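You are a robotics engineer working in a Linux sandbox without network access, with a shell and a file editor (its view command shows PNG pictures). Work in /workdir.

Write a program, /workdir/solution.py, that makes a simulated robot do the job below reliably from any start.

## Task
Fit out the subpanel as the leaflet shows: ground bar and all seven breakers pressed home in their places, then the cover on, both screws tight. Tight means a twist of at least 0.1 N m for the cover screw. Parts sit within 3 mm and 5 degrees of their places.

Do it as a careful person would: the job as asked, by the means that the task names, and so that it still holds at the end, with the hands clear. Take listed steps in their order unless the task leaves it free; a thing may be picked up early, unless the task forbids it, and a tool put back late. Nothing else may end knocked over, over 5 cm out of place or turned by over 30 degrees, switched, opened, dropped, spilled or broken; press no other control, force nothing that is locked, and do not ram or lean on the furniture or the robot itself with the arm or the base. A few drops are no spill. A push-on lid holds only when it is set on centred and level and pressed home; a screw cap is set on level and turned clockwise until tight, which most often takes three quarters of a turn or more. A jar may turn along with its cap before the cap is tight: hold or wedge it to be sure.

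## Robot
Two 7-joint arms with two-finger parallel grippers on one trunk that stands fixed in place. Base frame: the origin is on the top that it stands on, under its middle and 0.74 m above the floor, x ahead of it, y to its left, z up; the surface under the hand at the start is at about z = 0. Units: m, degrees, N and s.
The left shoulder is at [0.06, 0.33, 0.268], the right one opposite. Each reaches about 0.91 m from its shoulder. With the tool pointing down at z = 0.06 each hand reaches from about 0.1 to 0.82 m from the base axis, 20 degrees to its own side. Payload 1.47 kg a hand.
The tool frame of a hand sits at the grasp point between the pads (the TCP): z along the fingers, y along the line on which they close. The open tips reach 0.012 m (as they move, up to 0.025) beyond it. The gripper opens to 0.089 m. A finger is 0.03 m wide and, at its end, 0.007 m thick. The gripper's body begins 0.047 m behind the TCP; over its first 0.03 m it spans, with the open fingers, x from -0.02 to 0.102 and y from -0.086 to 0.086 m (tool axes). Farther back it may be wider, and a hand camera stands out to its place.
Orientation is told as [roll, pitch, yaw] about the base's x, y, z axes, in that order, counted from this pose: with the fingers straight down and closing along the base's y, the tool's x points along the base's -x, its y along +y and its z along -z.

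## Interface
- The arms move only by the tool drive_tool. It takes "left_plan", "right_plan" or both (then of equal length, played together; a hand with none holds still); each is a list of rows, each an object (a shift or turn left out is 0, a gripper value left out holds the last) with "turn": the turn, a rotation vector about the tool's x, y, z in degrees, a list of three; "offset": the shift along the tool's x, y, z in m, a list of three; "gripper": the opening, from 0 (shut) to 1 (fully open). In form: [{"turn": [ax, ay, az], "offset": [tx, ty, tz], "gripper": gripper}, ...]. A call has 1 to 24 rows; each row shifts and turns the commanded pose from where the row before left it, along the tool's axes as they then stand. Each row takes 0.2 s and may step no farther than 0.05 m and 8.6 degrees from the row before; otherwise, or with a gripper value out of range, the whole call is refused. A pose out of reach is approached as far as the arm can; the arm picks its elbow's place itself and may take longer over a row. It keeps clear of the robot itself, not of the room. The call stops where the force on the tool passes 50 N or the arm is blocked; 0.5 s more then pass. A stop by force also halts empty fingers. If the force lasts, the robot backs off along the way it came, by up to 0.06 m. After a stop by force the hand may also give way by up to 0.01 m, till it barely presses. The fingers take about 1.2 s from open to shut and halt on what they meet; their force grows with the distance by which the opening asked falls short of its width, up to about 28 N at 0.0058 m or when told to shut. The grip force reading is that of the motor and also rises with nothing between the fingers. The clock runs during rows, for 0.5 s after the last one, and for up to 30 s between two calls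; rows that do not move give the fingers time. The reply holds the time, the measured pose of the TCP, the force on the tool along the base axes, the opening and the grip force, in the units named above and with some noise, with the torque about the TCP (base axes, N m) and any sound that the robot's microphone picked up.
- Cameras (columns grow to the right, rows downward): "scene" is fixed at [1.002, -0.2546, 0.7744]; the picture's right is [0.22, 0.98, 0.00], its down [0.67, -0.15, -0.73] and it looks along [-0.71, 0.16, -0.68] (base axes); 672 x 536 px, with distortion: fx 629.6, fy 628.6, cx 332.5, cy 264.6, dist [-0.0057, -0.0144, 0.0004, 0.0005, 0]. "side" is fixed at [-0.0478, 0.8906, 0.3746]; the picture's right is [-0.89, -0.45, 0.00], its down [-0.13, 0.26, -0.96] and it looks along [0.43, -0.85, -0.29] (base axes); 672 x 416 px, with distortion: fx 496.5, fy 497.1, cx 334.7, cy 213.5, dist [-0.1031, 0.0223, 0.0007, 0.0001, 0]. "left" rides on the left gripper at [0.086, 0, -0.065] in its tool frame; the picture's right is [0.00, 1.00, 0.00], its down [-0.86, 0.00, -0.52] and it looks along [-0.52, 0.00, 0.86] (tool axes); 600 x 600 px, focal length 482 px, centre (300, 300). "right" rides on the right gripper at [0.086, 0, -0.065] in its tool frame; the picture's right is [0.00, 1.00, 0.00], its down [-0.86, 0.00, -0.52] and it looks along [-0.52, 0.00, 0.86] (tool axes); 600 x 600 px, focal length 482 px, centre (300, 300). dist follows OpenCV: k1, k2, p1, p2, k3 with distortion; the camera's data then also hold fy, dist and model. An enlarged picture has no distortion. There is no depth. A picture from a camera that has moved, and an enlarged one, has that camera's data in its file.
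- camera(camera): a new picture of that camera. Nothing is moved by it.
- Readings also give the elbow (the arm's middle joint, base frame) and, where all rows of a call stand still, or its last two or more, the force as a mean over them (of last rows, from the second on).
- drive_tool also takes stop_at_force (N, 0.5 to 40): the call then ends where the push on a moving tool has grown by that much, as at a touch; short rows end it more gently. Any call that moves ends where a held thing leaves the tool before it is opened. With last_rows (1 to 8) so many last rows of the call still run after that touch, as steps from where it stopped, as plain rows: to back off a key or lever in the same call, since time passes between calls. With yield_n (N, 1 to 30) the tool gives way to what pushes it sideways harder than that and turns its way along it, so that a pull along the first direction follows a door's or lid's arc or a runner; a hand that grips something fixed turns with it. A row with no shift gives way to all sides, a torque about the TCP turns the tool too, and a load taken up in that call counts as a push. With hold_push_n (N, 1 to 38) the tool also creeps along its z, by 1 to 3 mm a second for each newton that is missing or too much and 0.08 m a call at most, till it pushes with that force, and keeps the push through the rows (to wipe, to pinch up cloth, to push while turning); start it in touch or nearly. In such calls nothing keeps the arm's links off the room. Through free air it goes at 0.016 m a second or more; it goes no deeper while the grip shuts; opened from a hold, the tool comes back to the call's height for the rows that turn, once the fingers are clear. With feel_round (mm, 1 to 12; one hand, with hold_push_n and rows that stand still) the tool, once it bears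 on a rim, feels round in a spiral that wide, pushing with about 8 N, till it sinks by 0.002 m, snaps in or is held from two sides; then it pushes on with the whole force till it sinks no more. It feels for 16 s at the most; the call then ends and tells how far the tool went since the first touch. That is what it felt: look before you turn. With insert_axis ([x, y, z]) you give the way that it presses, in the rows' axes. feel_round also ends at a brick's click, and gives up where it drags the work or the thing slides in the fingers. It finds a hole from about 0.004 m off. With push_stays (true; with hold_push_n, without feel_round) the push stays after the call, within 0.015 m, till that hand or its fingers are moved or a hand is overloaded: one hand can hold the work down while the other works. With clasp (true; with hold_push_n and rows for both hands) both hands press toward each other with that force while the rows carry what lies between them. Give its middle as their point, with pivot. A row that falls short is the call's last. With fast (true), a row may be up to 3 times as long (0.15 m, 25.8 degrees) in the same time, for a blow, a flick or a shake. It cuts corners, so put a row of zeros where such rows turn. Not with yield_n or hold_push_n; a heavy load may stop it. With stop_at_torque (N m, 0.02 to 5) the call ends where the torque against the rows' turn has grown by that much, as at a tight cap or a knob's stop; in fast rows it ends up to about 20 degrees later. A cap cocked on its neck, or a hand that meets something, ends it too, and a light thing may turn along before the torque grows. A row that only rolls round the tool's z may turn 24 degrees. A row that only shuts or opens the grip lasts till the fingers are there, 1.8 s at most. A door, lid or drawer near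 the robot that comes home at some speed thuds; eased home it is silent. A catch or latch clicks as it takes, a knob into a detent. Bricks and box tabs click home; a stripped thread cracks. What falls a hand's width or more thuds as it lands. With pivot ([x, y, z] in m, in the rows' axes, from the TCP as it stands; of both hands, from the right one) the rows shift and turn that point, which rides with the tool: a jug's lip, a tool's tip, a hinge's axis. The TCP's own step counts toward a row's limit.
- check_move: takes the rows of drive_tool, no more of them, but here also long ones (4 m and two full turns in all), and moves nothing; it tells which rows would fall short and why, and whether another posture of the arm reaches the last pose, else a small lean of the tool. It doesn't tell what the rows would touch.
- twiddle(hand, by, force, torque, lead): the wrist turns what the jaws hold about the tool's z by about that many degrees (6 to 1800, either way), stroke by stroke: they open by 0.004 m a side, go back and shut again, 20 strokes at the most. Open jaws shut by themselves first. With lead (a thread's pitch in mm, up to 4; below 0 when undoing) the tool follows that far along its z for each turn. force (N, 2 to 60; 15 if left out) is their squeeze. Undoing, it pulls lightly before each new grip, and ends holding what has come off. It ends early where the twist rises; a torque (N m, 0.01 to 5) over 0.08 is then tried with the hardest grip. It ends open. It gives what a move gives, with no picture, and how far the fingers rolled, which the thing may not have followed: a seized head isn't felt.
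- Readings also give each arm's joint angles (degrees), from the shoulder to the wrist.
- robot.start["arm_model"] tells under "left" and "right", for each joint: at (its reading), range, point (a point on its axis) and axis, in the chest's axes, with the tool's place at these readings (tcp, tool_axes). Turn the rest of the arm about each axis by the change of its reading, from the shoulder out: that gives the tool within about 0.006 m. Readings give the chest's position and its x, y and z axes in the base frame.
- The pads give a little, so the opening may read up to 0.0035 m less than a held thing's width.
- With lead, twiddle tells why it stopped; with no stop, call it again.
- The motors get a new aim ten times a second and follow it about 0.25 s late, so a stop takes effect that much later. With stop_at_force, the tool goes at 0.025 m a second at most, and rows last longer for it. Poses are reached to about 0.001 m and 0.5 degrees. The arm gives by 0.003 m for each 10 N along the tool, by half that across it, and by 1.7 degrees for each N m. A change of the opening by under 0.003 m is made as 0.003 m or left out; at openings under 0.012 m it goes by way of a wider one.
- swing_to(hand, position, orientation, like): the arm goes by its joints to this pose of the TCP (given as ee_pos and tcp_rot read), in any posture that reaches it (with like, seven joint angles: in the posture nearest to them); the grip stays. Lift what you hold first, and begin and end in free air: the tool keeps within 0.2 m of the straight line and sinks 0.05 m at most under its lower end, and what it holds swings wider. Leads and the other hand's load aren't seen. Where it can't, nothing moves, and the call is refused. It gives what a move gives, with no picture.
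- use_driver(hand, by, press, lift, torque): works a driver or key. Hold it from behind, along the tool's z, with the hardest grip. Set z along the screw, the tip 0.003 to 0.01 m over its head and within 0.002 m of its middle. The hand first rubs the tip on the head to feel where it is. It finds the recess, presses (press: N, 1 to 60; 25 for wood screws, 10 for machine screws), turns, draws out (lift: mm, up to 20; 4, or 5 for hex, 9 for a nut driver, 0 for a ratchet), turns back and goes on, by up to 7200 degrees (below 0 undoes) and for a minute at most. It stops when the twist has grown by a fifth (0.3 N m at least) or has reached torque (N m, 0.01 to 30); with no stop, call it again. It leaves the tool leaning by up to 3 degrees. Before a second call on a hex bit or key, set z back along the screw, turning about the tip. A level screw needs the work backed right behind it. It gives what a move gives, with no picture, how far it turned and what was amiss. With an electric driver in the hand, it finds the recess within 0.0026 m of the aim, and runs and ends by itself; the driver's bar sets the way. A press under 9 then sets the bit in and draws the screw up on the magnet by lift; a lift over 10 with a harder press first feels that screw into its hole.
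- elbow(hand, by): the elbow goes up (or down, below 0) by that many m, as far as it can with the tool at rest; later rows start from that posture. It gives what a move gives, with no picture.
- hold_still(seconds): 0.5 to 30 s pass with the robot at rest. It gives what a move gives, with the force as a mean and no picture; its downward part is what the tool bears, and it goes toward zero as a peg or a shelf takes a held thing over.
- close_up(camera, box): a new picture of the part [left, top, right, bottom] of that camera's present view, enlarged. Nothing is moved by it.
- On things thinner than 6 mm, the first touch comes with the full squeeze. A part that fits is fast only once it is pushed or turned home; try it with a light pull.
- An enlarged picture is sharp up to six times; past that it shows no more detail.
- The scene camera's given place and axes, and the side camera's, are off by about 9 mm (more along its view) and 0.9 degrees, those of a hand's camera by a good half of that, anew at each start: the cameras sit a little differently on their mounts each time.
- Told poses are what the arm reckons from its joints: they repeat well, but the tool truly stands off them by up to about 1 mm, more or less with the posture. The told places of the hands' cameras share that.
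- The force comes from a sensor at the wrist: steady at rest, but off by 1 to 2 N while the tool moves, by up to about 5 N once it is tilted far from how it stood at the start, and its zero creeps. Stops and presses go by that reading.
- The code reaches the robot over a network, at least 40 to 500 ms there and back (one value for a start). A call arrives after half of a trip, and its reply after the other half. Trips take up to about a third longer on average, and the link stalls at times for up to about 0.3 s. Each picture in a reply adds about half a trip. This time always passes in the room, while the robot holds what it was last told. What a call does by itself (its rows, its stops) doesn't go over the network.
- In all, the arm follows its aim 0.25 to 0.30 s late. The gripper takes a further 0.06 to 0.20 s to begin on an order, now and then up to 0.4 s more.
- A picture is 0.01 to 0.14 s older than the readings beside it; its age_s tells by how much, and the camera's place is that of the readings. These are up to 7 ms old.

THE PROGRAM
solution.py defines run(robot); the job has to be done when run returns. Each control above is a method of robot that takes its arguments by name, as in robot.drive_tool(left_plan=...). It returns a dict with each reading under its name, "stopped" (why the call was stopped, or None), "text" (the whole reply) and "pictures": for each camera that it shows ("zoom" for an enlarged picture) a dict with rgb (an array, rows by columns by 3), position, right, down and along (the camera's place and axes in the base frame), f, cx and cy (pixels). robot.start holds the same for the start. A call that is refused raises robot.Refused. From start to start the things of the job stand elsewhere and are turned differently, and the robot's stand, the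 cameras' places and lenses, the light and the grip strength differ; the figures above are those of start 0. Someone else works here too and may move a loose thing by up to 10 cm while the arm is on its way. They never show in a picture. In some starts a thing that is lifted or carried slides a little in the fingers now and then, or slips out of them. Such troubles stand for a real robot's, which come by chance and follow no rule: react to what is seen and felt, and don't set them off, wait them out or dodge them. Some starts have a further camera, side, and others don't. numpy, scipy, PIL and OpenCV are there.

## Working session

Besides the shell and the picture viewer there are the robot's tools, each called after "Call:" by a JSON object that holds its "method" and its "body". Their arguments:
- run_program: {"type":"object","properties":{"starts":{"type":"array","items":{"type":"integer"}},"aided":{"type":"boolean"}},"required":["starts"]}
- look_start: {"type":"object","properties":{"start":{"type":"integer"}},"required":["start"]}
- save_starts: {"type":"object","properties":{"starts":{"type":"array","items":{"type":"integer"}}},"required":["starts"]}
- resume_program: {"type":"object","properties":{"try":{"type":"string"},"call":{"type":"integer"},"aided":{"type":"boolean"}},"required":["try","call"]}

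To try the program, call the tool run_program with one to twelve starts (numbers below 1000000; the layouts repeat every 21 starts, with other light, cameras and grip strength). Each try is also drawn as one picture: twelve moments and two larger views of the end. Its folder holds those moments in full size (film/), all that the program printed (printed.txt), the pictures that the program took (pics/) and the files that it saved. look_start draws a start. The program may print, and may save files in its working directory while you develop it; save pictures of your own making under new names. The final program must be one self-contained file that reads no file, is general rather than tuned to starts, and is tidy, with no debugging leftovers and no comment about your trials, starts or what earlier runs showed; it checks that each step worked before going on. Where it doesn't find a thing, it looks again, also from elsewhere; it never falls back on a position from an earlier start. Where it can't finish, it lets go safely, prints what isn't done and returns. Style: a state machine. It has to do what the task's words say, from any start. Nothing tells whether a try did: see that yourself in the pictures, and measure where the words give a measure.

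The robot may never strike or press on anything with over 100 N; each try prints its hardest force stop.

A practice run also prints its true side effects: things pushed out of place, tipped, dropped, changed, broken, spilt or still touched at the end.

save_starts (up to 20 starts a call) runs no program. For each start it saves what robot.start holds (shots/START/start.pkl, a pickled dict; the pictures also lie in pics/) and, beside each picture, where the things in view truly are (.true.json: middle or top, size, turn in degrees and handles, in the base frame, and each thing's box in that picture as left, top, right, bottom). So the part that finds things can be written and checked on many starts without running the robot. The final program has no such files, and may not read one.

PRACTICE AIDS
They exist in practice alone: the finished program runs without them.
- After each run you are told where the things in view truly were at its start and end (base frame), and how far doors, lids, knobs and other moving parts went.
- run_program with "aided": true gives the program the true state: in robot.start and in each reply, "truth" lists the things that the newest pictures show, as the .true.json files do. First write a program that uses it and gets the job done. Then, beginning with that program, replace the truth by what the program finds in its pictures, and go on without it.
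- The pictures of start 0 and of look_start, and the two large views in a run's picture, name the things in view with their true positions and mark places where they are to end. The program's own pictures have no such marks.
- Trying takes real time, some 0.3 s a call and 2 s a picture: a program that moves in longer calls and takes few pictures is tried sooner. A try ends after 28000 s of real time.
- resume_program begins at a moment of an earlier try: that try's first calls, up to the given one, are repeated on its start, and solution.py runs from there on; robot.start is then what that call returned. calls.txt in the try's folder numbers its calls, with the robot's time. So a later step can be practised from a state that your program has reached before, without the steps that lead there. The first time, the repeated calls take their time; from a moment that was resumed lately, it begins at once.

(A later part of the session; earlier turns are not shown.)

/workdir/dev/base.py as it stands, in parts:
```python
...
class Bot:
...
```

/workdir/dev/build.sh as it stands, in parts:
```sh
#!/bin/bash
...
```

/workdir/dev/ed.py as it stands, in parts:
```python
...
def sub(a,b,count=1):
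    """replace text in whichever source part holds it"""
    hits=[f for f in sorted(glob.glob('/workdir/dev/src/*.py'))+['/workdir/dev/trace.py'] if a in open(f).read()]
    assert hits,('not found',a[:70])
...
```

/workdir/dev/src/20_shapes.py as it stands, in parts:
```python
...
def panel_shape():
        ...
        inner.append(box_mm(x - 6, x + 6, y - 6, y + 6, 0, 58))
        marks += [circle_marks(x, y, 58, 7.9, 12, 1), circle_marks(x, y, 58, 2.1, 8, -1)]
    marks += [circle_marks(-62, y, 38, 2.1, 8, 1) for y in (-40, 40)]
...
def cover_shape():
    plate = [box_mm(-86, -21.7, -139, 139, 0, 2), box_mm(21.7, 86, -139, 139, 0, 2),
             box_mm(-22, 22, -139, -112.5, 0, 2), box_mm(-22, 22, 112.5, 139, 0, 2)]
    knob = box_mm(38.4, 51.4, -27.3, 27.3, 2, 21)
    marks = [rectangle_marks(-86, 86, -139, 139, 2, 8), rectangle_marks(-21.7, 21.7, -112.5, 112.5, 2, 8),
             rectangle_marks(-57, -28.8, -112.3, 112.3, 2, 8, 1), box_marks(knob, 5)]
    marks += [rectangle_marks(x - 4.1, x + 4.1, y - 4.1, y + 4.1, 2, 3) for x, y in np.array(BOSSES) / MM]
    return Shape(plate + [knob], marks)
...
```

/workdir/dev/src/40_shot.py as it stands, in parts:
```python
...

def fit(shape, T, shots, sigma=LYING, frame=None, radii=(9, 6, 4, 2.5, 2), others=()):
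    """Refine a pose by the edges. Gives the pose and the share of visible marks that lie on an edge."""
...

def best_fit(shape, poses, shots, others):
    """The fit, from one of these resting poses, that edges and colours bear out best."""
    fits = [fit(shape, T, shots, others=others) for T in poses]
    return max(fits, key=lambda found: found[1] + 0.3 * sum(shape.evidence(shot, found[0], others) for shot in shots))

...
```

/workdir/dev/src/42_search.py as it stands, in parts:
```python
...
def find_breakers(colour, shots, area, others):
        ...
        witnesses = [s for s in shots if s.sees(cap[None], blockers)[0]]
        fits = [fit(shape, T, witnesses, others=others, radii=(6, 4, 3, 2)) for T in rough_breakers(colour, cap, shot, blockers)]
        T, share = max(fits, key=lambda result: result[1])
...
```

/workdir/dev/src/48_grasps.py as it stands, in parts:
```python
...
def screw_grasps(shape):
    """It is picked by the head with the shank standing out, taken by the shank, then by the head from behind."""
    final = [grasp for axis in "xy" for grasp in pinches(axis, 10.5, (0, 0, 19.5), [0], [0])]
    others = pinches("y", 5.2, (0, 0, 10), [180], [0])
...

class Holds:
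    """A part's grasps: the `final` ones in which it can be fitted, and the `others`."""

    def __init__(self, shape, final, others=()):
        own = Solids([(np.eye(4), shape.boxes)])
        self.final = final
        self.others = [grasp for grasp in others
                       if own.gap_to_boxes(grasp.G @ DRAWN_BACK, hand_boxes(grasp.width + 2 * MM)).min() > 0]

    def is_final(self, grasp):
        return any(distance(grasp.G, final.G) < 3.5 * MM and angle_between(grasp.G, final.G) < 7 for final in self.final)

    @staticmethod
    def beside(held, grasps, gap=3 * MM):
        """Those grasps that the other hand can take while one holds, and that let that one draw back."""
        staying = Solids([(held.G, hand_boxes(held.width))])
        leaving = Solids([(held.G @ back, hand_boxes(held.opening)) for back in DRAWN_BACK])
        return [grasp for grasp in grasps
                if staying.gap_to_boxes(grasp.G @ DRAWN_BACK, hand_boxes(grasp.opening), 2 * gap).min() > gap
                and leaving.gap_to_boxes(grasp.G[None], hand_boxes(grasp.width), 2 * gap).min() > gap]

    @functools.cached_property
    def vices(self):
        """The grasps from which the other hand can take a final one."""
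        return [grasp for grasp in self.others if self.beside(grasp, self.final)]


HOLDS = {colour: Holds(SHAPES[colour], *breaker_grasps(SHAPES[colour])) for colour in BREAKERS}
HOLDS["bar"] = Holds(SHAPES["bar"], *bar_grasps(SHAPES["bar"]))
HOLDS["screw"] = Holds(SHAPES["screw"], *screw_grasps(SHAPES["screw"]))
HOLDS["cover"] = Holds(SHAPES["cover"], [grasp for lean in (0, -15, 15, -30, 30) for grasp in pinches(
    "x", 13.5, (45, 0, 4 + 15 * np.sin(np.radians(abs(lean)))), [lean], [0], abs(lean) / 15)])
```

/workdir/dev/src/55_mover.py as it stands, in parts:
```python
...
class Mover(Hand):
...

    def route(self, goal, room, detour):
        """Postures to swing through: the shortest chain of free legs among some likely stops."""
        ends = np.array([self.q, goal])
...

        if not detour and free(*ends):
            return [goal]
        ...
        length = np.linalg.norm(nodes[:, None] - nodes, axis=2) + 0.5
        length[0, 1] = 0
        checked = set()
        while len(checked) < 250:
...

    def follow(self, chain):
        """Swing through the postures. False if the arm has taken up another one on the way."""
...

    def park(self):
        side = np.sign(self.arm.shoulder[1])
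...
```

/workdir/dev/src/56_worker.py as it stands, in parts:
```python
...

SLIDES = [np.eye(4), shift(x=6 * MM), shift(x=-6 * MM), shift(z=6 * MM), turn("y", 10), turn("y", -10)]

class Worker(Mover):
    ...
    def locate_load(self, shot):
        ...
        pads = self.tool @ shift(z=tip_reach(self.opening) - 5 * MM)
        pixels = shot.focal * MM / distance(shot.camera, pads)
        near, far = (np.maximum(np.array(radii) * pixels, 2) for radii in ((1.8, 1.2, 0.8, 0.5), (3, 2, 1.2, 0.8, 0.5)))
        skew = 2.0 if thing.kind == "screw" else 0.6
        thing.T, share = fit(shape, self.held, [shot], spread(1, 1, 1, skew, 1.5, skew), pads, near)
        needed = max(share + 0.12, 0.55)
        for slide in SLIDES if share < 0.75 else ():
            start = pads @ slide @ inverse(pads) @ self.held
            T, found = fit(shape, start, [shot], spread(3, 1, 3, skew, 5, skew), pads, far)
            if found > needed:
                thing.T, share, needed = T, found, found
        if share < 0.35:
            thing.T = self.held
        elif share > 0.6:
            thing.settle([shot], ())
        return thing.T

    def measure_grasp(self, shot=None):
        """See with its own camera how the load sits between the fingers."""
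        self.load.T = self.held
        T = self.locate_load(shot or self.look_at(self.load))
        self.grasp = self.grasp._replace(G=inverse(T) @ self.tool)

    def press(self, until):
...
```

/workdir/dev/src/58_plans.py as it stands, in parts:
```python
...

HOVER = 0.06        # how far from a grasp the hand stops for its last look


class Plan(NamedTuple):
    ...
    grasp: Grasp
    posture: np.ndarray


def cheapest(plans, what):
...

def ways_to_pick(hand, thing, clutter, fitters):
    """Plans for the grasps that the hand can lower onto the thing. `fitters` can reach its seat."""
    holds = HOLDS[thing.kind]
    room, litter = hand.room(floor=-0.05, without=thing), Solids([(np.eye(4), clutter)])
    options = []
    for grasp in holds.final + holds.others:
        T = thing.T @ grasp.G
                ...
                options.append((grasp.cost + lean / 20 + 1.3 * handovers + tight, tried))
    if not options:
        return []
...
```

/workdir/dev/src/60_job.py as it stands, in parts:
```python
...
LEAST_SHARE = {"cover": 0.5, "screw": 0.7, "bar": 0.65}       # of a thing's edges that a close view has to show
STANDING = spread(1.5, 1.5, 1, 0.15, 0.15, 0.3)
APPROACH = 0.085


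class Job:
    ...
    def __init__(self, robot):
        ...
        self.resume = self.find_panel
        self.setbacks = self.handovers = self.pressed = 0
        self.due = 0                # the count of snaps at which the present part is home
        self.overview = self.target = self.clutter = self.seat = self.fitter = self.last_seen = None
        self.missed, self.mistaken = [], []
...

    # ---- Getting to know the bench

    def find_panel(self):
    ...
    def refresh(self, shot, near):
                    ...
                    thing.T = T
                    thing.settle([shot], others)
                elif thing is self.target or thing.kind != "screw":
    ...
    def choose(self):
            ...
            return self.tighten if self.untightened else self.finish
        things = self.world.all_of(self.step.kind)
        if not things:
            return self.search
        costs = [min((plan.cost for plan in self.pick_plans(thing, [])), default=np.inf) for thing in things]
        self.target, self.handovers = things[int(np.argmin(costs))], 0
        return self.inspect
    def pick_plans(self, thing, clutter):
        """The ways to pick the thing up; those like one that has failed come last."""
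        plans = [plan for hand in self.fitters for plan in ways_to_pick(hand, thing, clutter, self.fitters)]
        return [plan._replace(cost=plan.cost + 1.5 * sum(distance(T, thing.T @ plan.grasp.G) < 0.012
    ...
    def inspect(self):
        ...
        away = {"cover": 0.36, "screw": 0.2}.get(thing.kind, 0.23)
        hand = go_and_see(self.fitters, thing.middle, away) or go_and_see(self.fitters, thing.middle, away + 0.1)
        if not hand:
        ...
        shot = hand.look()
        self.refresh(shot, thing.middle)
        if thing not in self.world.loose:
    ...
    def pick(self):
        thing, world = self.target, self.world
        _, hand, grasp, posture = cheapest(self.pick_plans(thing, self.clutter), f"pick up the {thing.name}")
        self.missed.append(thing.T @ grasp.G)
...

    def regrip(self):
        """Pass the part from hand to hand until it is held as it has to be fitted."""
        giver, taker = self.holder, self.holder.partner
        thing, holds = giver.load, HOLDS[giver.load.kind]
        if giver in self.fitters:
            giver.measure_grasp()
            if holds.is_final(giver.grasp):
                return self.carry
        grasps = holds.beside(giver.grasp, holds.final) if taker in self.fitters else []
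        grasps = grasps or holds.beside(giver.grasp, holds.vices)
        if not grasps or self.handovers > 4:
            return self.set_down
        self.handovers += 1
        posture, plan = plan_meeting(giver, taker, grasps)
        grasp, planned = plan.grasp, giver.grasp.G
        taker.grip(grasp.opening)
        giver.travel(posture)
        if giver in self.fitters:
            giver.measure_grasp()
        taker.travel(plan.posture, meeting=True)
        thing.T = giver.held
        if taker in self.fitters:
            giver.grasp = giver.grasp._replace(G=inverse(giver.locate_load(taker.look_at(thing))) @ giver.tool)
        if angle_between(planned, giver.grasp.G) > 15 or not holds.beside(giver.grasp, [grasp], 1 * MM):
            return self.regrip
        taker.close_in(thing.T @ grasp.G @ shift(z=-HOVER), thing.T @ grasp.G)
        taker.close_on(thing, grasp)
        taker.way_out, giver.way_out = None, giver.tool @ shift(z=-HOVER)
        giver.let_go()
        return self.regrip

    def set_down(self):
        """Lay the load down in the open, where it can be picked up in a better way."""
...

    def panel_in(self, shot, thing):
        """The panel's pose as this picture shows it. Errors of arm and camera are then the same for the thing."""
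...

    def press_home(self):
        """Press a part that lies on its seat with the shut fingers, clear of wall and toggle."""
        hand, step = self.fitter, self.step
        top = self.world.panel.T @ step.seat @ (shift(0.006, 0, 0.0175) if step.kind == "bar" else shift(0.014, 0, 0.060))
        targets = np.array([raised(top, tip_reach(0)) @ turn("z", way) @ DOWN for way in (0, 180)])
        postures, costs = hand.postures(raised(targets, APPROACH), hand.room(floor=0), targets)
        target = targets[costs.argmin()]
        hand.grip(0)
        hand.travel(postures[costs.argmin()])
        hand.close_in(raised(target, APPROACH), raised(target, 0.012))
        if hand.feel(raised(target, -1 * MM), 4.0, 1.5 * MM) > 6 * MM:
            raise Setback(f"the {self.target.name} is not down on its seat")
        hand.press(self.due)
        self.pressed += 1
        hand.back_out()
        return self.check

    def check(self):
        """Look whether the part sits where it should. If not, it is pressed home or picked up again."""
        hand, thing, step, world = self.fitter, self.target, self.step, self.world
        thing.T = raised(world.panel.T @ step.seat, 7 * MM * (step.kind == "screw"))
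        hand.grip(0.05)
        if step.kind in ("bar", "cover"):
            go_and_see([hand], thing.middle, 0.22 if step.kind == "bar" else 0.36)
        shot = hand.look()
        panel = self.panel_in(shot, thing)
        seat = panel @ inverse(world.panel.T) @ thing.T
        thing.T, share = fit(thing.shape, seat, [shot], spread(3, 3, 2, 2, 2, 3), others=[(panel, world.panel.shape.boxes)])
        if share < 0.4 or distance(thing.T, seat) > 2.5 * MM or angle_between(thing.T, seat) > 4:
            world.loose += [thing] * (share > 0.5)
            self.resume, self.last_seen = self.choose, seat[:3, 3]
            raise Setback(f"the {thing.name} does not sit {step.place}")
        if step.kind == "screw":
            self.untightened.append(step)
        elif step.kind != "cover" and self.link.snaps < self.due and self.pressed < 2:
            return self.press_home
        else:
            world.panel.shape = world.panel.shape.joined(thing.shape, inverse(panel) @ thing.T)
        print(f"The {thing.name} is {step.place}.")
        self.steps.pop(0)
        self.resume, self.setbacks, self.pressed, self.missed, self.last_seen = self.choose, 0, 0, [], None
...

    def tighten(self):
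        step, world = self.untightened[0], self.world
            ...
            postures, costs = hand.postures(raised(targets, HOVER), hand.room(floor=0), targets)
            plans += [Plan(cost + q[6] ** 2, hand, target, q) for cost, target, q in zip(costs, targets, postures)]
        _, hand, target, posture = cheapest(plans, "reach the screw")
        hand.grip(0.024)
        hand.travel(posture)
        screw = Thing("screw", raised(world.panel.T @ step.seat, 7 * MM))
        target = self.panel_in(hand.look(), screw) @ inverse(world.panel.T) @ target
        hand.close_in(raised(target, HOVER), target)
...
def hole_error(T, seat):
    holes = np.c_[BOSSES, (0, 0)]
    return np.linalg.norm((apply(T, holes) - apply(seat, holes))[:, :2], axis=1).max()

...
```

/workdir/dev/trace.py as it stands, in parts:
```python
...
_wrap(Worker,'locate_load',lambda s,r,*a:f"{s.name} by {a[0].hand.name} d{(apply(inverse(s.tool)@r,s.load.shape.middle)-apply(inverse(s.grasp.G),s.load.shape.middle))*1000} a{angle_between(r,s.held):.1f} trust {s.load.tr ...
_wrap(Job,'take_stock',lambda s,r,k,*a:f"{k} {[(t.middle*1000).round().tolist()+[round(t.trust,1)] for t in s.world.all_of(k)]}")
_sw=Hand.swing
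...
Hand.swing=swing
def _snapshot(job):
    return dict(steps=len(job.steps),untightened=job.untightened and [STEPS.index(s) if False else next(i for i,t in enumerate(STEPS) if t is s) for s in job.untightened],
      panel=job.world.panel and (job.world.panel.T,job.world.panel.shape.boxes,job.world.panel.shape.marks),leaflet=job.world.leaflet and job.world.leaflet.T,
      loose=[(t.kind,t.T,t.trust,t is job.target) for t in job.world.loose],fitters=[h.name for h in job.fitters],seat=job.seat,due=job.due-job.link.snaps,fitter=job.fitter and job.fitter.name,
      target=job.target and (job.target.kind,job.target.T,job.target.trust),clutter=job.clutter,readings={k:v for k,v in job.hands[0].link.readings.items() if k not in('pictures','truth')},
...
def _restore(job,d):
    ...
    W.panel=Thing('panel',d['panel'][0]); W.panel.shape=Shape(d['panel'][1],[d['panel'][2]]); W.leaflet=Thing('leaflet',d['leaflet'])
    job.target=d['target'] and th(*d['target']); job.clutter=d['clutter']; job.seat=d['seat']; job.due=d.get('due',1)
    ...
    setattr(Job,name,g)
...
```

```bash
cd /workdir/dev; cat > /tmp/e1.py <<'E'
import sys; sys.path.insert(0,'/workdir/dev')
from ed import *
# --- fit: zoom-aware
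block("def fit(shape, T, shots","def best_fit(",'''NEAR, WIDE = (6, 4, 2.5, 2), (13, 9, 6, 4, 2.5, 2)


def fit(shape, T, shots, sigma=LYING, frame=None, radii=WIDE[1:], others=()):
    """Refine a pose by the edges. Gives the pose and the share of visible marks that lie on an edge.

    The edges are sought within each of `radii` in turn: in pixels, or in quarter mm where that is more.
    """
    frame = shift(*apply(T, shape.middle)) if frame is None else frame
    unit = max([1.0] + [shot.focal * 0.25 * MM / distance(shot.camera, frame) for shot in shots])
    so_far, share = np.zeros(6), 0.0
    for radius in radii:
        blockers = Solids([(T, shape.boxes), *others])
        edges = [Edges(shot, shape, T, radius * unit, blockers) for shot in shots]
        miss = np.concatenate([e.miss for e in edges]) / unit
        if len(miss) < 8:
            return T, 0.0
        rows = np.vstack([e.rows(frame) for e in edges]) / unit
        step = robust_step(rows, miss, so_far, sigma, max(radius / 3, 0.7))
        so_far += step
        T = frame @ nudge(step) @ inverse(frame) @ T
        share = np.sum(np.abs(miss - rows @ step) < 1.2) / sum(e.visible for e in edges)
    return T, float(share)


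''')
sub("    fits = [fit(shape, T, shots, others=others) for T in poses]\n","    radii = (16, 13, *WIDE) if shape.radius > 0.1 else WIDE[1:]\n    fits = [fit(shape, T, shots, radii=radii, others=others) for T in poses]\n")
sub("others=others, radii=(6, 4, 3, 2))","others=others, radii=NEAR)")
# --- shapes
sub("circle_marks(x, y, 58, 2.1, 8, -1)","circle_marks(x, y, 58, 2.1, 16, -1)")
block("    plate = [box_mm(-86, -21.7","    knob = box_mm",'''    half = np.array([box_mm(21.7, 86, -120.4, 139, 0, 2), box_mm(21.7, 64.4, -139, -119, 0, 2),
                     box_mm(72.6, 86, -139, -119, 0, 2), box_mm(63, 74, -139, -128.6, 0, 2),
                     box_mm(-23, 23, -139, -112.5, 0, 2)])
    plate = [*half, *np.sort(half * (-1, -1, 1), axis=1)]
''')
sub("y - 4.1, y + 4.1, 2, 3)","y - 4.1, y + 4.1, 2, 1.6)")
sub('''"x", 13.5, (45, 0, 4 + 15''','''"x", 13.5, (45, 0, 7.5 + 13''')
sub("[lean], [0], abs(lean) / 15)])","[lean], [0], abs(lean) / 15)], give=0.009)")
sub("pinches(axis, 10.5, (0, 0, 19.5), [0], [0])","pinches(axis, 10.5, (0, 0, 15), [0], [0])")
block("class Holds:","HOLDS = {",'''class Holds:
    """A part's grasps: the `final` ones in which it can be fitted, and the `others`."""

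    def __init__(self, shape, final, others=(), give=0.005):
        own = Solids([(np.eye(4), shape.boxes)])
        self.final, self.give = final, give
        self.others = [grasp for grasp in others
                       if own.gap_to_boxes(grasp.G @ DRAWN_BACK, hand_boxes(grasp.width + 2 * MM)).min() > 0]

    def is_final(self, grasp):
        """Whether this is a final grasp, even if the part has slid out of it by up to `give`."""
        tips = shift(z=tip_reach(grasp.width))
        offsets = [inverse(final.G @ tips) @ grasp.G @ tips for final in self.final]
        return any(np.hypot(*T[:2, 3]) < 7 * MM and -self.give < T[2, 3] < 4 * MM and angle_between(T, np.eye(4)) < 12
                   for T in offsets)


def beside(held, grasps, gap=3 * MM):
    """Those grasps that the other hand can take while one holds, and that let that one draw back."""
    staying = Solids([(held.G, hand_boxes(held.width))])
    leaving = Solids([(held.G @ back, hand_boxes(held.opening)) for back in DRAWN_BACK])
    free = []
    for (width, opening), alike in itertools.groupby(grasps, lambda grasp: (grasp.width, grasp.opening)):
        alike = list(alike)
        poses = np.array([grasp.G for grasp in alike])
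        coming = staying.gap_to_boxes((poses[:, None] @ DRAWN_BACK).reshape(-1, 4, 4), hand_boxes(opening), 2 * gap)
        gaps = np.hstack([coming.reshape(len(alike), -1), leaving.gap_to_boxes(poses, hand_boxes(width), 2 * gap)])
        free += itertools.compress(alike, gaps.min(1) > gap)
    return free


''')
sub("*breaker_grasps(SHAPES[colour]))","*breaker_grasps(SHAPES[colour]), give=0.009)")
# --- travel
sub("def route(self, goal, room, detour):","def route(self, goal, room, shunned):")
sub('''        """Postures to swing through: the shortest chain of free legs among some likely stops."""''','''        """Postures to swing through: the shortest chain of free legs that does not set out for a `shunned` one."""''')
sub("if not detour and free(*ends):","if not shunned and free(*ends):")
sub("        length[0, 1] = 0\n","        for stop in shunned:\n            length[0, np.abs(nodes - stop).max(1) < 0.5 * np.abs(ends[0] - stop).max()] = 0\n")
block("    def follow(self, chain):","    def park(self):",'''    def follow(self, leg):
        """Swing along one leg. False if the arm has taken up another posture on the way."""
        for stop in self.pieces(self.q, leg):
            self.swing(stop)
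            if np.abs(self.q - stop).max() > 0.7:
                return False
        return True

    def travel(self, goal, meeting=False):
        """Go to a posture. Unless the hands are to meet, the partner makes way if it has to."""
        target, shunned = self.arm.layout(goal[None])[0][0], []
        crowded = self.clearance(goal[None], Solids(self.partner.body()))[0] < MARGIN
        for _ in range(5):
            if crowded and not meeting:
                self.partner.park()
            chain = self.route(goal, self.room(*self.partner.body()), shunned)
            crowded = not chain
            for leg in chain or ():
                try:
                    if not self.follow(leg):
                        break
                except Refusal:
                    crowded, shunned = True, shunned + [leg]
                    break
            if distance(self.tool, target) < 5 * MM and angle_between(self.tool, target) < 3:
                return
        raise Refusal(f"the {self.name} arm finds no free way")

''')
# --- worker
block("        pixels = shot.focal * MM / distance","        if share < 0.35:",'''        skew = 2.0 if thing.kind == "screw" else 0.6
        others = [self.world.panel.solid]
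        thing.T, share = fit(shape, self.held, [shot], spread(1, 1, 1, skew, 1.5, skew), pads, NEAR, others)
        needed = max(share + 0.12, 0.55)
        for slide in SLIDES if share < 0.75 else ():
            start = pads @ slide @ inverse(pads) @ self.held
            T, found = fit(shape, start, [shot], spread(3, 1, 3, skew, 5, skew), pads, WIDE, others)
            if found > needed:
                thing.T, share, needed = T, found, found + 0.03
''')
sub("thing.settle([shot], ())","thing.settle([shot], others)")
sub("SLIDES = [np.eye(4), shift(x=6 * MM), shift(x=-6 * MM), shift(z=6 * MM), turn(\"y\", 10), turn(\"y\", -10)]",
    "SLIDES = [np.eye(4), shift(z=5 * MM), shift(x=5 * MM), shift(x=-5 * MM), shift(z=-5 * MM), shift(z=10 * MM),\n          turn(\"y\", 10), turn(\"y\", -10)]")
sub('''    def measure_grasp(self, shot=None):
        """See with its own camera how the load sits between the fingers."""
        self.load.T = self.held
        T = self.locate_load(shot or self.look_at(self.load))
        self.grasp = self.grasp._replace(G=inverse(T) @ self.tool)
''','''    def measure_grasp(self, viewer=None):
        """See, by its own camera or by the viewer's, how the load sits between the fingers. Gives the picture."""
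        self.load.T = self.held
        shot = (viewer or self).look_at(self.load)
        self.grasp = self.grasp._replace(G=inverse(self.locate_load(shot)) @ self.tool)
        return shot
''')
# --- plans
sub("HOVER = 0.06        # how far from a grasp the hand stops for its last look\n","HOVER = 0.06        # how far from a grasp the hand stops for its last look\nAPPROACH = 0.085    # and how far above a seat\n")
sub("    posture: np.ndarray\n","    posture: np.ndarray\n    seat: np.ndarray = None\n")
block("def ways_to_pick(","    room, litter =",'''def ways_to_seat(hand, step, grasps):
    """Plans that bring a part, held in one of these grasps, to its seat."""
    options = [(grasp, step.seat @ step.entry @ turn("z", yaw)) for grasp in grasps for yaw in step.yaws]
    targets, room = np.array([hand.world.panel.T @ seat @ grasp.G for grasp, seat in options]), hand.room(floor=0)
    postures, strains = hand.postures(raised(targets, APPROACH), room, targets)
    gaps = Solids([hand.world.panel.solid]).gap_to_boxes(targets, hand_boxes(grasps[0].width))[:, 2:].min(1)
    return [Plan(grasp.cost + strain, hand, grasp, q, seat)
            for (grasp, seat), strain, q, gap in zip(options, strains, postures, gaps) if np.isfinite(strain) and gap > 0]


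class Handling:
    """For one step: the grasps in which each hand can fit the part, and those from which it can take one."""

    def __init__(self, step, hands, fitters):
        self.holds, self.finals, self.vices = HOLDS[step.kind], {}, {}
        for hand in hands:
            plans = ways_to_seat(hand, step, self.holds.final) if hand in fitters else []
            best = {id(plan.grasp): plan for plan in sorted(plans, key=lambda plan: -plan.cost)}.values()
            self.finals[hand] = [plan.grasp._replace(cost=plan.cost) for plan in best]
            self.vices[hand] = [grasp for grasp in self.holds.others if beside(grasp, self.finals[hand])]

    def onward(self, hand, grasp):
        """The grasps that the partner may take next, and the handovers that are then still to come."""
        finals = beside(grasp, self.finals[hand.partner])
        if finals:
            return finals, 0
        fitter = hand if self.finals[hand] else hand.partner
        return beside(grasp, self.vices[fitter]), 1 if fitter is hand else 2

    def effort(self, hand, grasp):
        """The cost of all that lies between this grasp and the seat."""
        for final in self.finals[hand]:
            if final.G is grasp.G:
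                return final.cost
        grasps, more = self.onward(hand, grasp)
        return grasp.cost + (1.3 * (1 + more) + min(grasp.cost for grasp in grasps) + 0.5 * more if grasps else 8)


def ways_to_pick(hand, thing, clutter, handling):
    """Plans for the grasps that the hand can lower onto the thing."""
''')
block("    for grasp in holds.final + holds.others:","    if not options:",'''    for grasp in handling.holds.final + handling.holds.others:
        T = thing.T @ grasp.G
        lean = tilt_of(T @ DOWN)
        if lean > 47 or apply(T, corners_of(finger_boxes(grasp.width)))[..., 2].min() < 0.6 * MM:
            continue
        effort = None
        for narrow in (0.0, 0.006):
            tried = grasp._replace(play=grasp.play - narrow)
            boxes = hand_boxes(tried.opening)
            gap = room.gap_to_boxes(np.array([T, raised(T, HOVER / 2), raised(T, HOVER)]), boxes).min()
            if gap > 1.5 * MM:
                effort = effort or handling.effort(hand, grasp)
                tight = 250 * (narrow + max(0.008 - gap, 0)) + 5 * (litter.gap_to_boxes(T[None], boxes).min() < 1.5 * MM)
                options.append((effort + lean / 20 + tight, tried))
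''')
# --- job
sub("APPROACH = 0.085\n","")
sub('''        things = self.world.all_of(self.step.kind)
        if not things:
            return self.search
''','''        things = self.world.all_of(self.step.kind)
        if not things:
            return self.search
        self.handling = Handling(self.step, self.hands, self.fitters)
''')
sub("self.overview = self.target = self.clutter = self.seat = self.fitter = self.last_seen = None","self.overview = self.target = self.clutter = self.handling = self.seating = self.last_seen = None\n        self.let_go_at = self.correction = None")
sub("ways_to_pick(hand, thing, clutter, self.fitters)","ways_to_pick(hand, thing, clutter, self.handling)")
sub("        _, hand, grasp, posture = cheapest(self.pick_plans","        _, hand, grasp, posture, _ = cheapest(self.pick_plans")
block("    def regrip(self):","    def set_down(self):",'''    def regrip(self):
        """Pass the part from hand to hand until it is held as it has to be fitted."""
        giver, taker = self.holder, self.holder.partner
        thing = giver.load
        if giver in self.fitters:
            giver.measure_grasp()
            if self.handling.holds.is_final(giver.grasp) and ways_to_seat(giver, self.step, [giver.grasp]):
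                return self.carry
        grasps, _ = self.handling.onward(giver, giver.grasp)
        if not grasps or self.handovers > 6:
            return self.set_down
        self.handovers += 1
        posture, plan = plan_meeting(giver, taker, grasps)
        grasp, planned = plan.grasp, giver.grasp.G
        taker.grip(grasp.opening)
        giver.travel(posture)
        taker.travel(plan.posture, meeting=True)
        for viewer in (giver, taker):
            if viewer in self.fitters:
                giver.measure_grasp(viewer)
        if angle_between(planned, giver.grasp.G) > 15 or not beside(giver.grasp, [grasp], 1 * MM):
            return self.regrip
        taker.close_in(giver.held @ grasp.G @ shift(z=-HOVER), giver.held @ grasp.G)
        taker.close_on(thing, grasp)
        taker.way_out, giver.way_out = None, giver.tool @ shift(z=-HOVER)
        giver.let_go()
        return self.regrip

''')
block("    def panel_in(self, shot, thing):","    def press_home(self):",'''    def panel_in(self, shots, thing):
        """The panel's pose as these pictures show it. Errors of arm and camera are then the same for the thing."""
        panel = self.world.panel
        return fit(panel.shape, panel.T, shots, STANDING, radii=NEAR, others=[thing.solid])[0]

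    def aim(self):
        """Look at the load and at its seat. Gives the tool's pose that seats it."""
        hand = self.seating.hand
        thing, shot = hand.load, hand.measure_grasp()
        if not self.handling.holds.is_final(hand.grasp):
            raise Setback(f"the {thing.name} has shifted in the {hand.name} hand")
        panel = self.world.panel.T if thing.kind == "cover" else self.panel_in([shot], thing)     # the cover hides it
        return panel @ self.seating.seat @ hand.grasp.G

    def carry(self):
        """Bring the part right above its seat."""
        hand, step = self.holder, self.step
        self.seating = cheapest(ways_to_seat(hand, step, [hand.grasp]), f"reach the place of the {hand.load.name}")
        self.due = self.link.snaps + 1
        hand.travel(self.seating.posture)
        target = self.aim()
        hand.close_in(raised(target, APPROACH), raised(target, step.clear))
        return {"bar": self.seat_bar, "cover": self.seat_cover, "screw": self.seat_screw}.get(step.kind, self.seat_breaker)

    def thread(self, start, end, force, slack):
        """Feel the part into its seat, from `start` to `end` (mm from the seat, in the panel's axes).

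        Its place along the camera's view is the least sure, so after a touch it is offered to either side.
        """
        hand, target = self.seating.hand, self.aim()
        for aside in (0, 0.8, -0.8, 1.6, -1.6):
            over, down = (shift(*(self.world.panel.T[:3, :3] @ way + aside * target[:3, 0] * (1, 1, 0)) * MM) @ target
                          for way in (start, end))
            hand.adjust(over)
            if hand.feel(down, force, 1.5 * MM) < slack * MM:
                return
        raise Setback(f"the {hand.load.name} does not go in")

    def release(self):
        """Let the part go at its seat. From here on, a setback leads to the check."""
        hand = self.seating.hand
        self.resume = self.check_cover if self.step.kind == "cover" else self.check
        self.let_go_at = hand.tool
        hand.let_go()
        return self.resume

    def seat_breaker(self):
        self.thread((0, 0, 17), (0, 0, 0), 5.0, 4.5)
        self.seating.hand.press(self.due)
        return self.release()

    def seat_bar(self):
        """Thread it onto its pins, leaning away from the wall, and let it slide down."""
        hand, up = self.seating.hand, turn("y", BAR_LEAN / 2)[:3, 2]
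        self.thread(3 * up, -4.5 * up, 5.0, 3)
        hand.grasp = hand.grasp._replace(play=4 * MM)
        return self.release()

    def seat_screw(self):
        """Stand it in its hole. It is turned once both are in."""
        self.thread((0, 0, 23), (0, 0, 8), 3.0, 6.5)
        return self.release()

    def seat_cover(self):
        self.thread((0, 0, 20), (0, 0, -1), 7.0, 4.5)
        return self.release()

    def check_cover(self):
        """See whether its holes lie over the bores. If they are a little off, it is shifted on the rim."""
        thing, world = self.target, self.world
        seat = world.panel.T @ self.step.seat
        holes = apply(seat, HOLES)
        hand = self.view(seat[:3, 3], 0.34, [self.seating.hand], wanted=holes)
        thing.T, share = fit(thing.shape, seat, [hand.look()], radii=(16, *WIDE), others=[world.panel.solid])
        if share < 0.5 or hole_error(thing.T, seat) > 4 * MM:
            return self.fetch_again(share)
        shots = [hand.look(hole, 0.05) for hole in holes]
        thing.T = fit(thing.shape, thing.T, shots, radii=NEAR)[0]
        seat = self.panel_in(shots, thing) @ self.step.seat
        if hole_error(thing.T, seat) > (0.7 + 0.1 * self.touch_ups) * MM:
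            self.correction = seat @ inverse(thing.T)
            return self.shift_cover
        return self.tick_off(self.step.seat @ inverse(seat) @ thing.T)

    def shift_cover(self):
        """Take the cover by its knob just as it was let go, and move it over."""
        _, hand, grasp, posture, _ = self.seating
        end = self.correction @ self.let_go_at
        self.touch_ups += 1
        hand.grip(grasp.opening)
        hand.travel(posture)
        hand.close_in(raised(self.let_go_at, APPROACH), self.let_go_at)
        hand.close_on(self.target, grasp)
        hand.adjust(raised(end, 2 * MM))
        hand.feel(end, 7.0)
        return self.release()

''')
block("    def press_home(self):","    def tighten(self):",'''    def press_home(self):
        """Press a part that lies on its seat with the shut fingers, clear of wall and toggle."""
        hand, step = self.seating.hand, self.step
        top = self.world.panel.T @ step.seat @ (shift(0.006, 0, 0.0175) if step.kind == "bar" else shift(0.014, 0, 0.060))
        targets = np.array([raised(top, tip_reach(0)) @ turn("z", way) @ DOWN for way in (0, 180)])
        postures, costs = hand.postures(raised(targets, APPROACH), hand.room(floor=0), targets)
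        target = targets[costs.argmin()]
        self.touch_ups += 1
        hand.grip(0)
        hand.travel(postures[costs.argmin()])
        hand.close_in(raised(target, APPROACH), raised(target, 0.012))
        if hand.feel(raised(target, -1 * MM), 4.0, 1.5 * MM) > 6 * MM:
            raise Setback(f"the {self.target.name} is not down on its seat")
        hand.press(self.due)
        hand.back_out()
        return self.check

    def check(self):
        """Look whether the part sits where it should. If not, it is pressed home or picked up again."""
        hand, thing, step, world = self.seating.hand, self.target, self.step, self.world
        thing.T = raised(world.panel.T @ step.seat, STANDS_OUT * (step.kind == "screw"))
        hand.grip(0.05)
        if step.kind == "bar":
            self.view(thing.middle, 0.22, [hand])
        shot = hand.look_at(thing)
        panel = self.panel_in([shot], thing)
        seat = panel @ inverse(world.panel.T) @ thing.T
        thing.T, share = fit(thing.shape, seat, [shot], spread(3, 3, 2, 2, 2, 3), others=[(panel, world.panel.shape.boxes)])
        off = np.linalg.norm(thing.middle - apply(seat, thing.shape.middle))
        if share < 0.4 or off > 3 * MM or tilt_of(inverse(seat) @ thing.T) > (8 if step.kind == "screw" else 4):
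            return self.fetch_again(share)
        if step.kind != "screw" and self.link.snaps < self.due and self.touch_ups < 2:
            return self.press_home
        return self.tick_off(step.seat)

    def fetch_again(self, share):
        """The part has missed its seat. If it was made out in the picture, it is picked up from there."""
        thing = self.target
        self.world.loose += [thing] * (share > 0.5)
        self.resume, self.last_seen = self.choose, thing.middle
        raise Setback(f"the {thing.name} does not sit {self.step.place}")

    def tick_off(self, T):
        """The part is fitted, at this pose in the panel."""
        step, panel = self.steps.pop(0), self.world.panel
        if step.kind == "screw":
            self.untightened.append(step)
        else:
            panel.shape = panel.shape.joined(self.target.shape, T)
        print(f"The {self.target.name} is {step.place}.")
        self.resume, self.setbacks, self.touch_ups, self.missed, self.last_seen = self.choose, 0, 0, [], None
        return self.choose

''')
sub("self.handovers = self.pressed = 0","self.handovers = self.touch_ups = 0")
sub("plans += [Plan(cost + q[6] ** 2, hand, target, q) for","plans += [Plan(cost + q[6] ** 2, hand, None, q, target) for")
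sub('''        _, hand, target, posture = cheapest(plans, "reach the screw")''','''        _, hand, _, posture, target = cheapest(plans, "reach the screw")''')
sub('''raised(world.panel.T @ step.seat, 7 * MM))
        target = self.panel_in(hand.look(), screw)''','''raised(world.panel.T @ step.seat, STANDS_OUT))
        target = self.panel_in([hand.look_at(screw)], screw)''')
sub("STANDING = spread","STANDS_OUT = 0.007      # by how much a screw stands above its seat before it is turned\nHOLES = np.c_[BOSSES, (0, 0)]\nSTANDING = spread")
sub('''    holes = np.c_[BOSSES, (0, 0)]
    return np.linalg.norm((apply(T, holes) - apply(seat, holes))''','''    return np.linalg.norm((apply(T, HOLES) - apply(seat, HOLES))''')
sub('''    # ---- Getting to know the bench
''','''    def view(self, target, away, hands, **options):
        """Bring one of these hands' cameras to a view of the target, from farther off if need be."""
        hand = go_and_see(hands, target, away, **options) or go_and_see(hands, target, away + 0.1, **options)
        if not hand:
            raise Setback("there is no place to look from")
        return hand

    # ---- Getting to know the bench
''')
block('''        hand = go_and_see(self.fitters, thing.middle, away) or''',"        self.refresh(shot",'''        shot = self.view(thing.middle, away, self.fitters).look()
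''')
sub("seat=job.seat,due=job.due-job.link.snaps,fitter=job.fitter and job.fitter.name,","seating=job.seating and (job.seating.hand.name,tuple(job.seating.grasp),job.seating.posture,job.seating.seat),let_go_at=job.let_go_at,correction=job.correction,last_seen=job.last_seen,due=job.due-job.link.snaps,")
sub("job.seat=d['seat']; ","job.let_go_at=d.get('let_go_at'); job.correction=d.get('correction'); job.last_seen=d.get('last_seen'); ")
sub("; job.fitter=next((h for h in job.hands if h.name==d['fitter']),None)","\n    st=d.get('seating'); job.seating=st and Plan(0,next(h for h in job.hands if h.name==st[0]),Grasp(*st[1]),st[2],st[3])\n    if job.steps: job.handling=Handling(job.step,job.hands,job.fitters)")
sub("seat_screw check tighten","seat_screw check check_cover shift_cover tighten")
sub("[(t.middle*1000).round().tolist()+[round(t.trust,1)]","[(t.middle*1000).round().tolist()+[round(float(t.trust),1)]")
sub("def _snapshot(job):","_he=hole_error\ndef hole_error(T,s):\n    r=_he(T,s); log('   hole_error',(apply(T,HOLES)-apply(s,HOLES))[:,:2].ravel()*1000); return r\ndef _snapshot(job):")
E
python /tmp/e1.py; ./build.sh "dict(setbacks=4)"; time python - <<'E'
from snap import *
import time
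job=job_at('023_start1',min(k for k,v in pickle.load(open('/workdir/runs/023_start1/snap.pkl','rb')).items() if v[0]=='inspect'))
for i in (0,1,2,7,8,9,10):
    t=time.time(); H=Handling(STEPS[i],job.hands,job.fitters); t1=time.time()-t
    job.handling=H; th=job.world.all_of(STEPS[i].kind)[0]; P=job.pick_plans(th,[]); p=min(P,key=lambda p:p.cost)
    print(STEPS[i].kind,[[round(g.cost,1) for g in H.finals[h]] for h in job.hands],[len(H.vices[h]) for h in job.hands],round(t1,1),round(time.time()-t,1),p.hand.name,round(p.cost,1),p.grasp.width)
E
```

```text
bar [[np.float64(0.2), np.float64(0.2)], [np.float64(0.1), np.float64(0.1)]] [66, 66] 0.3 1.2 left 0.4 0.012
red [[np.float64(0.3), np.float64(0.3)], []] [86, 0] 0.5 1.1 right 1.8 0.074
yellow [[np.float64(0.3), np.float64(0.2)], [np.float64(0.6), np.float64(0.1)]] [88, 88] 0.7 2.5 left 1.5 0.074
blue [[np.float64(0.4), np.float64(0.2)], [np.float64(0.5), np.float64(0.1)]] [88, 88] 0.6 2.5 left 1.6 0.074
cover [[np.float64(2.5), np.float64(2.5), np.float64(2.3), np.float64(2.2), np.float64(1.4), np.float64(1.3), np.float64(1.2), np.float64(1.2), np.float64(0.3), np.float64(0.2)], [np.float64(2.6), np.float64(2.3), np.float64(1.5), np.float64(1.1), np.float64(0.5), np.float64(0.1)]] [0, 0] 0.1 0.1 right 0.3 0.0135
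screw [[np.float64(1.8), np.float64(1.8), np.float64(1.8), np.float64(1.8)], []] [2, 0] 0.4 0.8 left 7.7 0.0105
screw [[np.float64(0.1), np.float64(0.1), np.float64(0.1), np.float64(0.1)], [np.float64(0.1), np.float64(0.1), np.float64(0.1), np.float64(0.1)]] [2, 2] 0.5 0.9 left 7.7 0.0105
real	0m10.132s
user	0m9.837s
sys	0m0.190s
```

```bash
cd /workdir; ls dev dev/src; wc -l dev/src/*.py
```

```text
dev:
__pycache__
ba.py
base.py
build.sh
d1.py
d2.py
d3.py
d4.py
d5.py
d6.py
data.py
dims.py
ed.py
fake.py
g1.py
g2.py
g3.py
lg.sh
lib.py
mont.py
mv.py
show.py
snap.py
src
state3.pkl
t_bar_cover.py
t_collect.py
t_finger.py
t_reach.py
t_screw_hand.py
tp.pkl
trace.py
tri.py
tv.py
v1.py
v10.py
v11.py
v2.py
v3.py
v4.py
v5.py
v6.py
v7.py
v8.py
v9.py

dev/src:
10_geometry.py
20_shapes.py
30_arm.py
40_shot.py
41_thing.py
42_search.py
45_world.py
48_grasps.py
50_hand.py
55_mover.py
56_worker.py
58_plans.py
59_survey.py
60_job.py
   147 dev/src/10_geometry.py
   247 dev/src/20_shapes.py
   117 dev/src/30_arm.py
   209 dev/src/40_shot.py
    32 dev/src/41_thing.py
   212 dev/src/42_search.py
    53 dev/src/45_world.py
   121 dev/src/48_grasps.py
   104 dev/src/50_hand.py
   174 dev/src/55_mover.py
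   118 dev/src/56_worker.py
   143 dev/src/58_plans.py
    62 dev/src/59_survey.py
   476 dev/src/60_job.py
  2215 total
```

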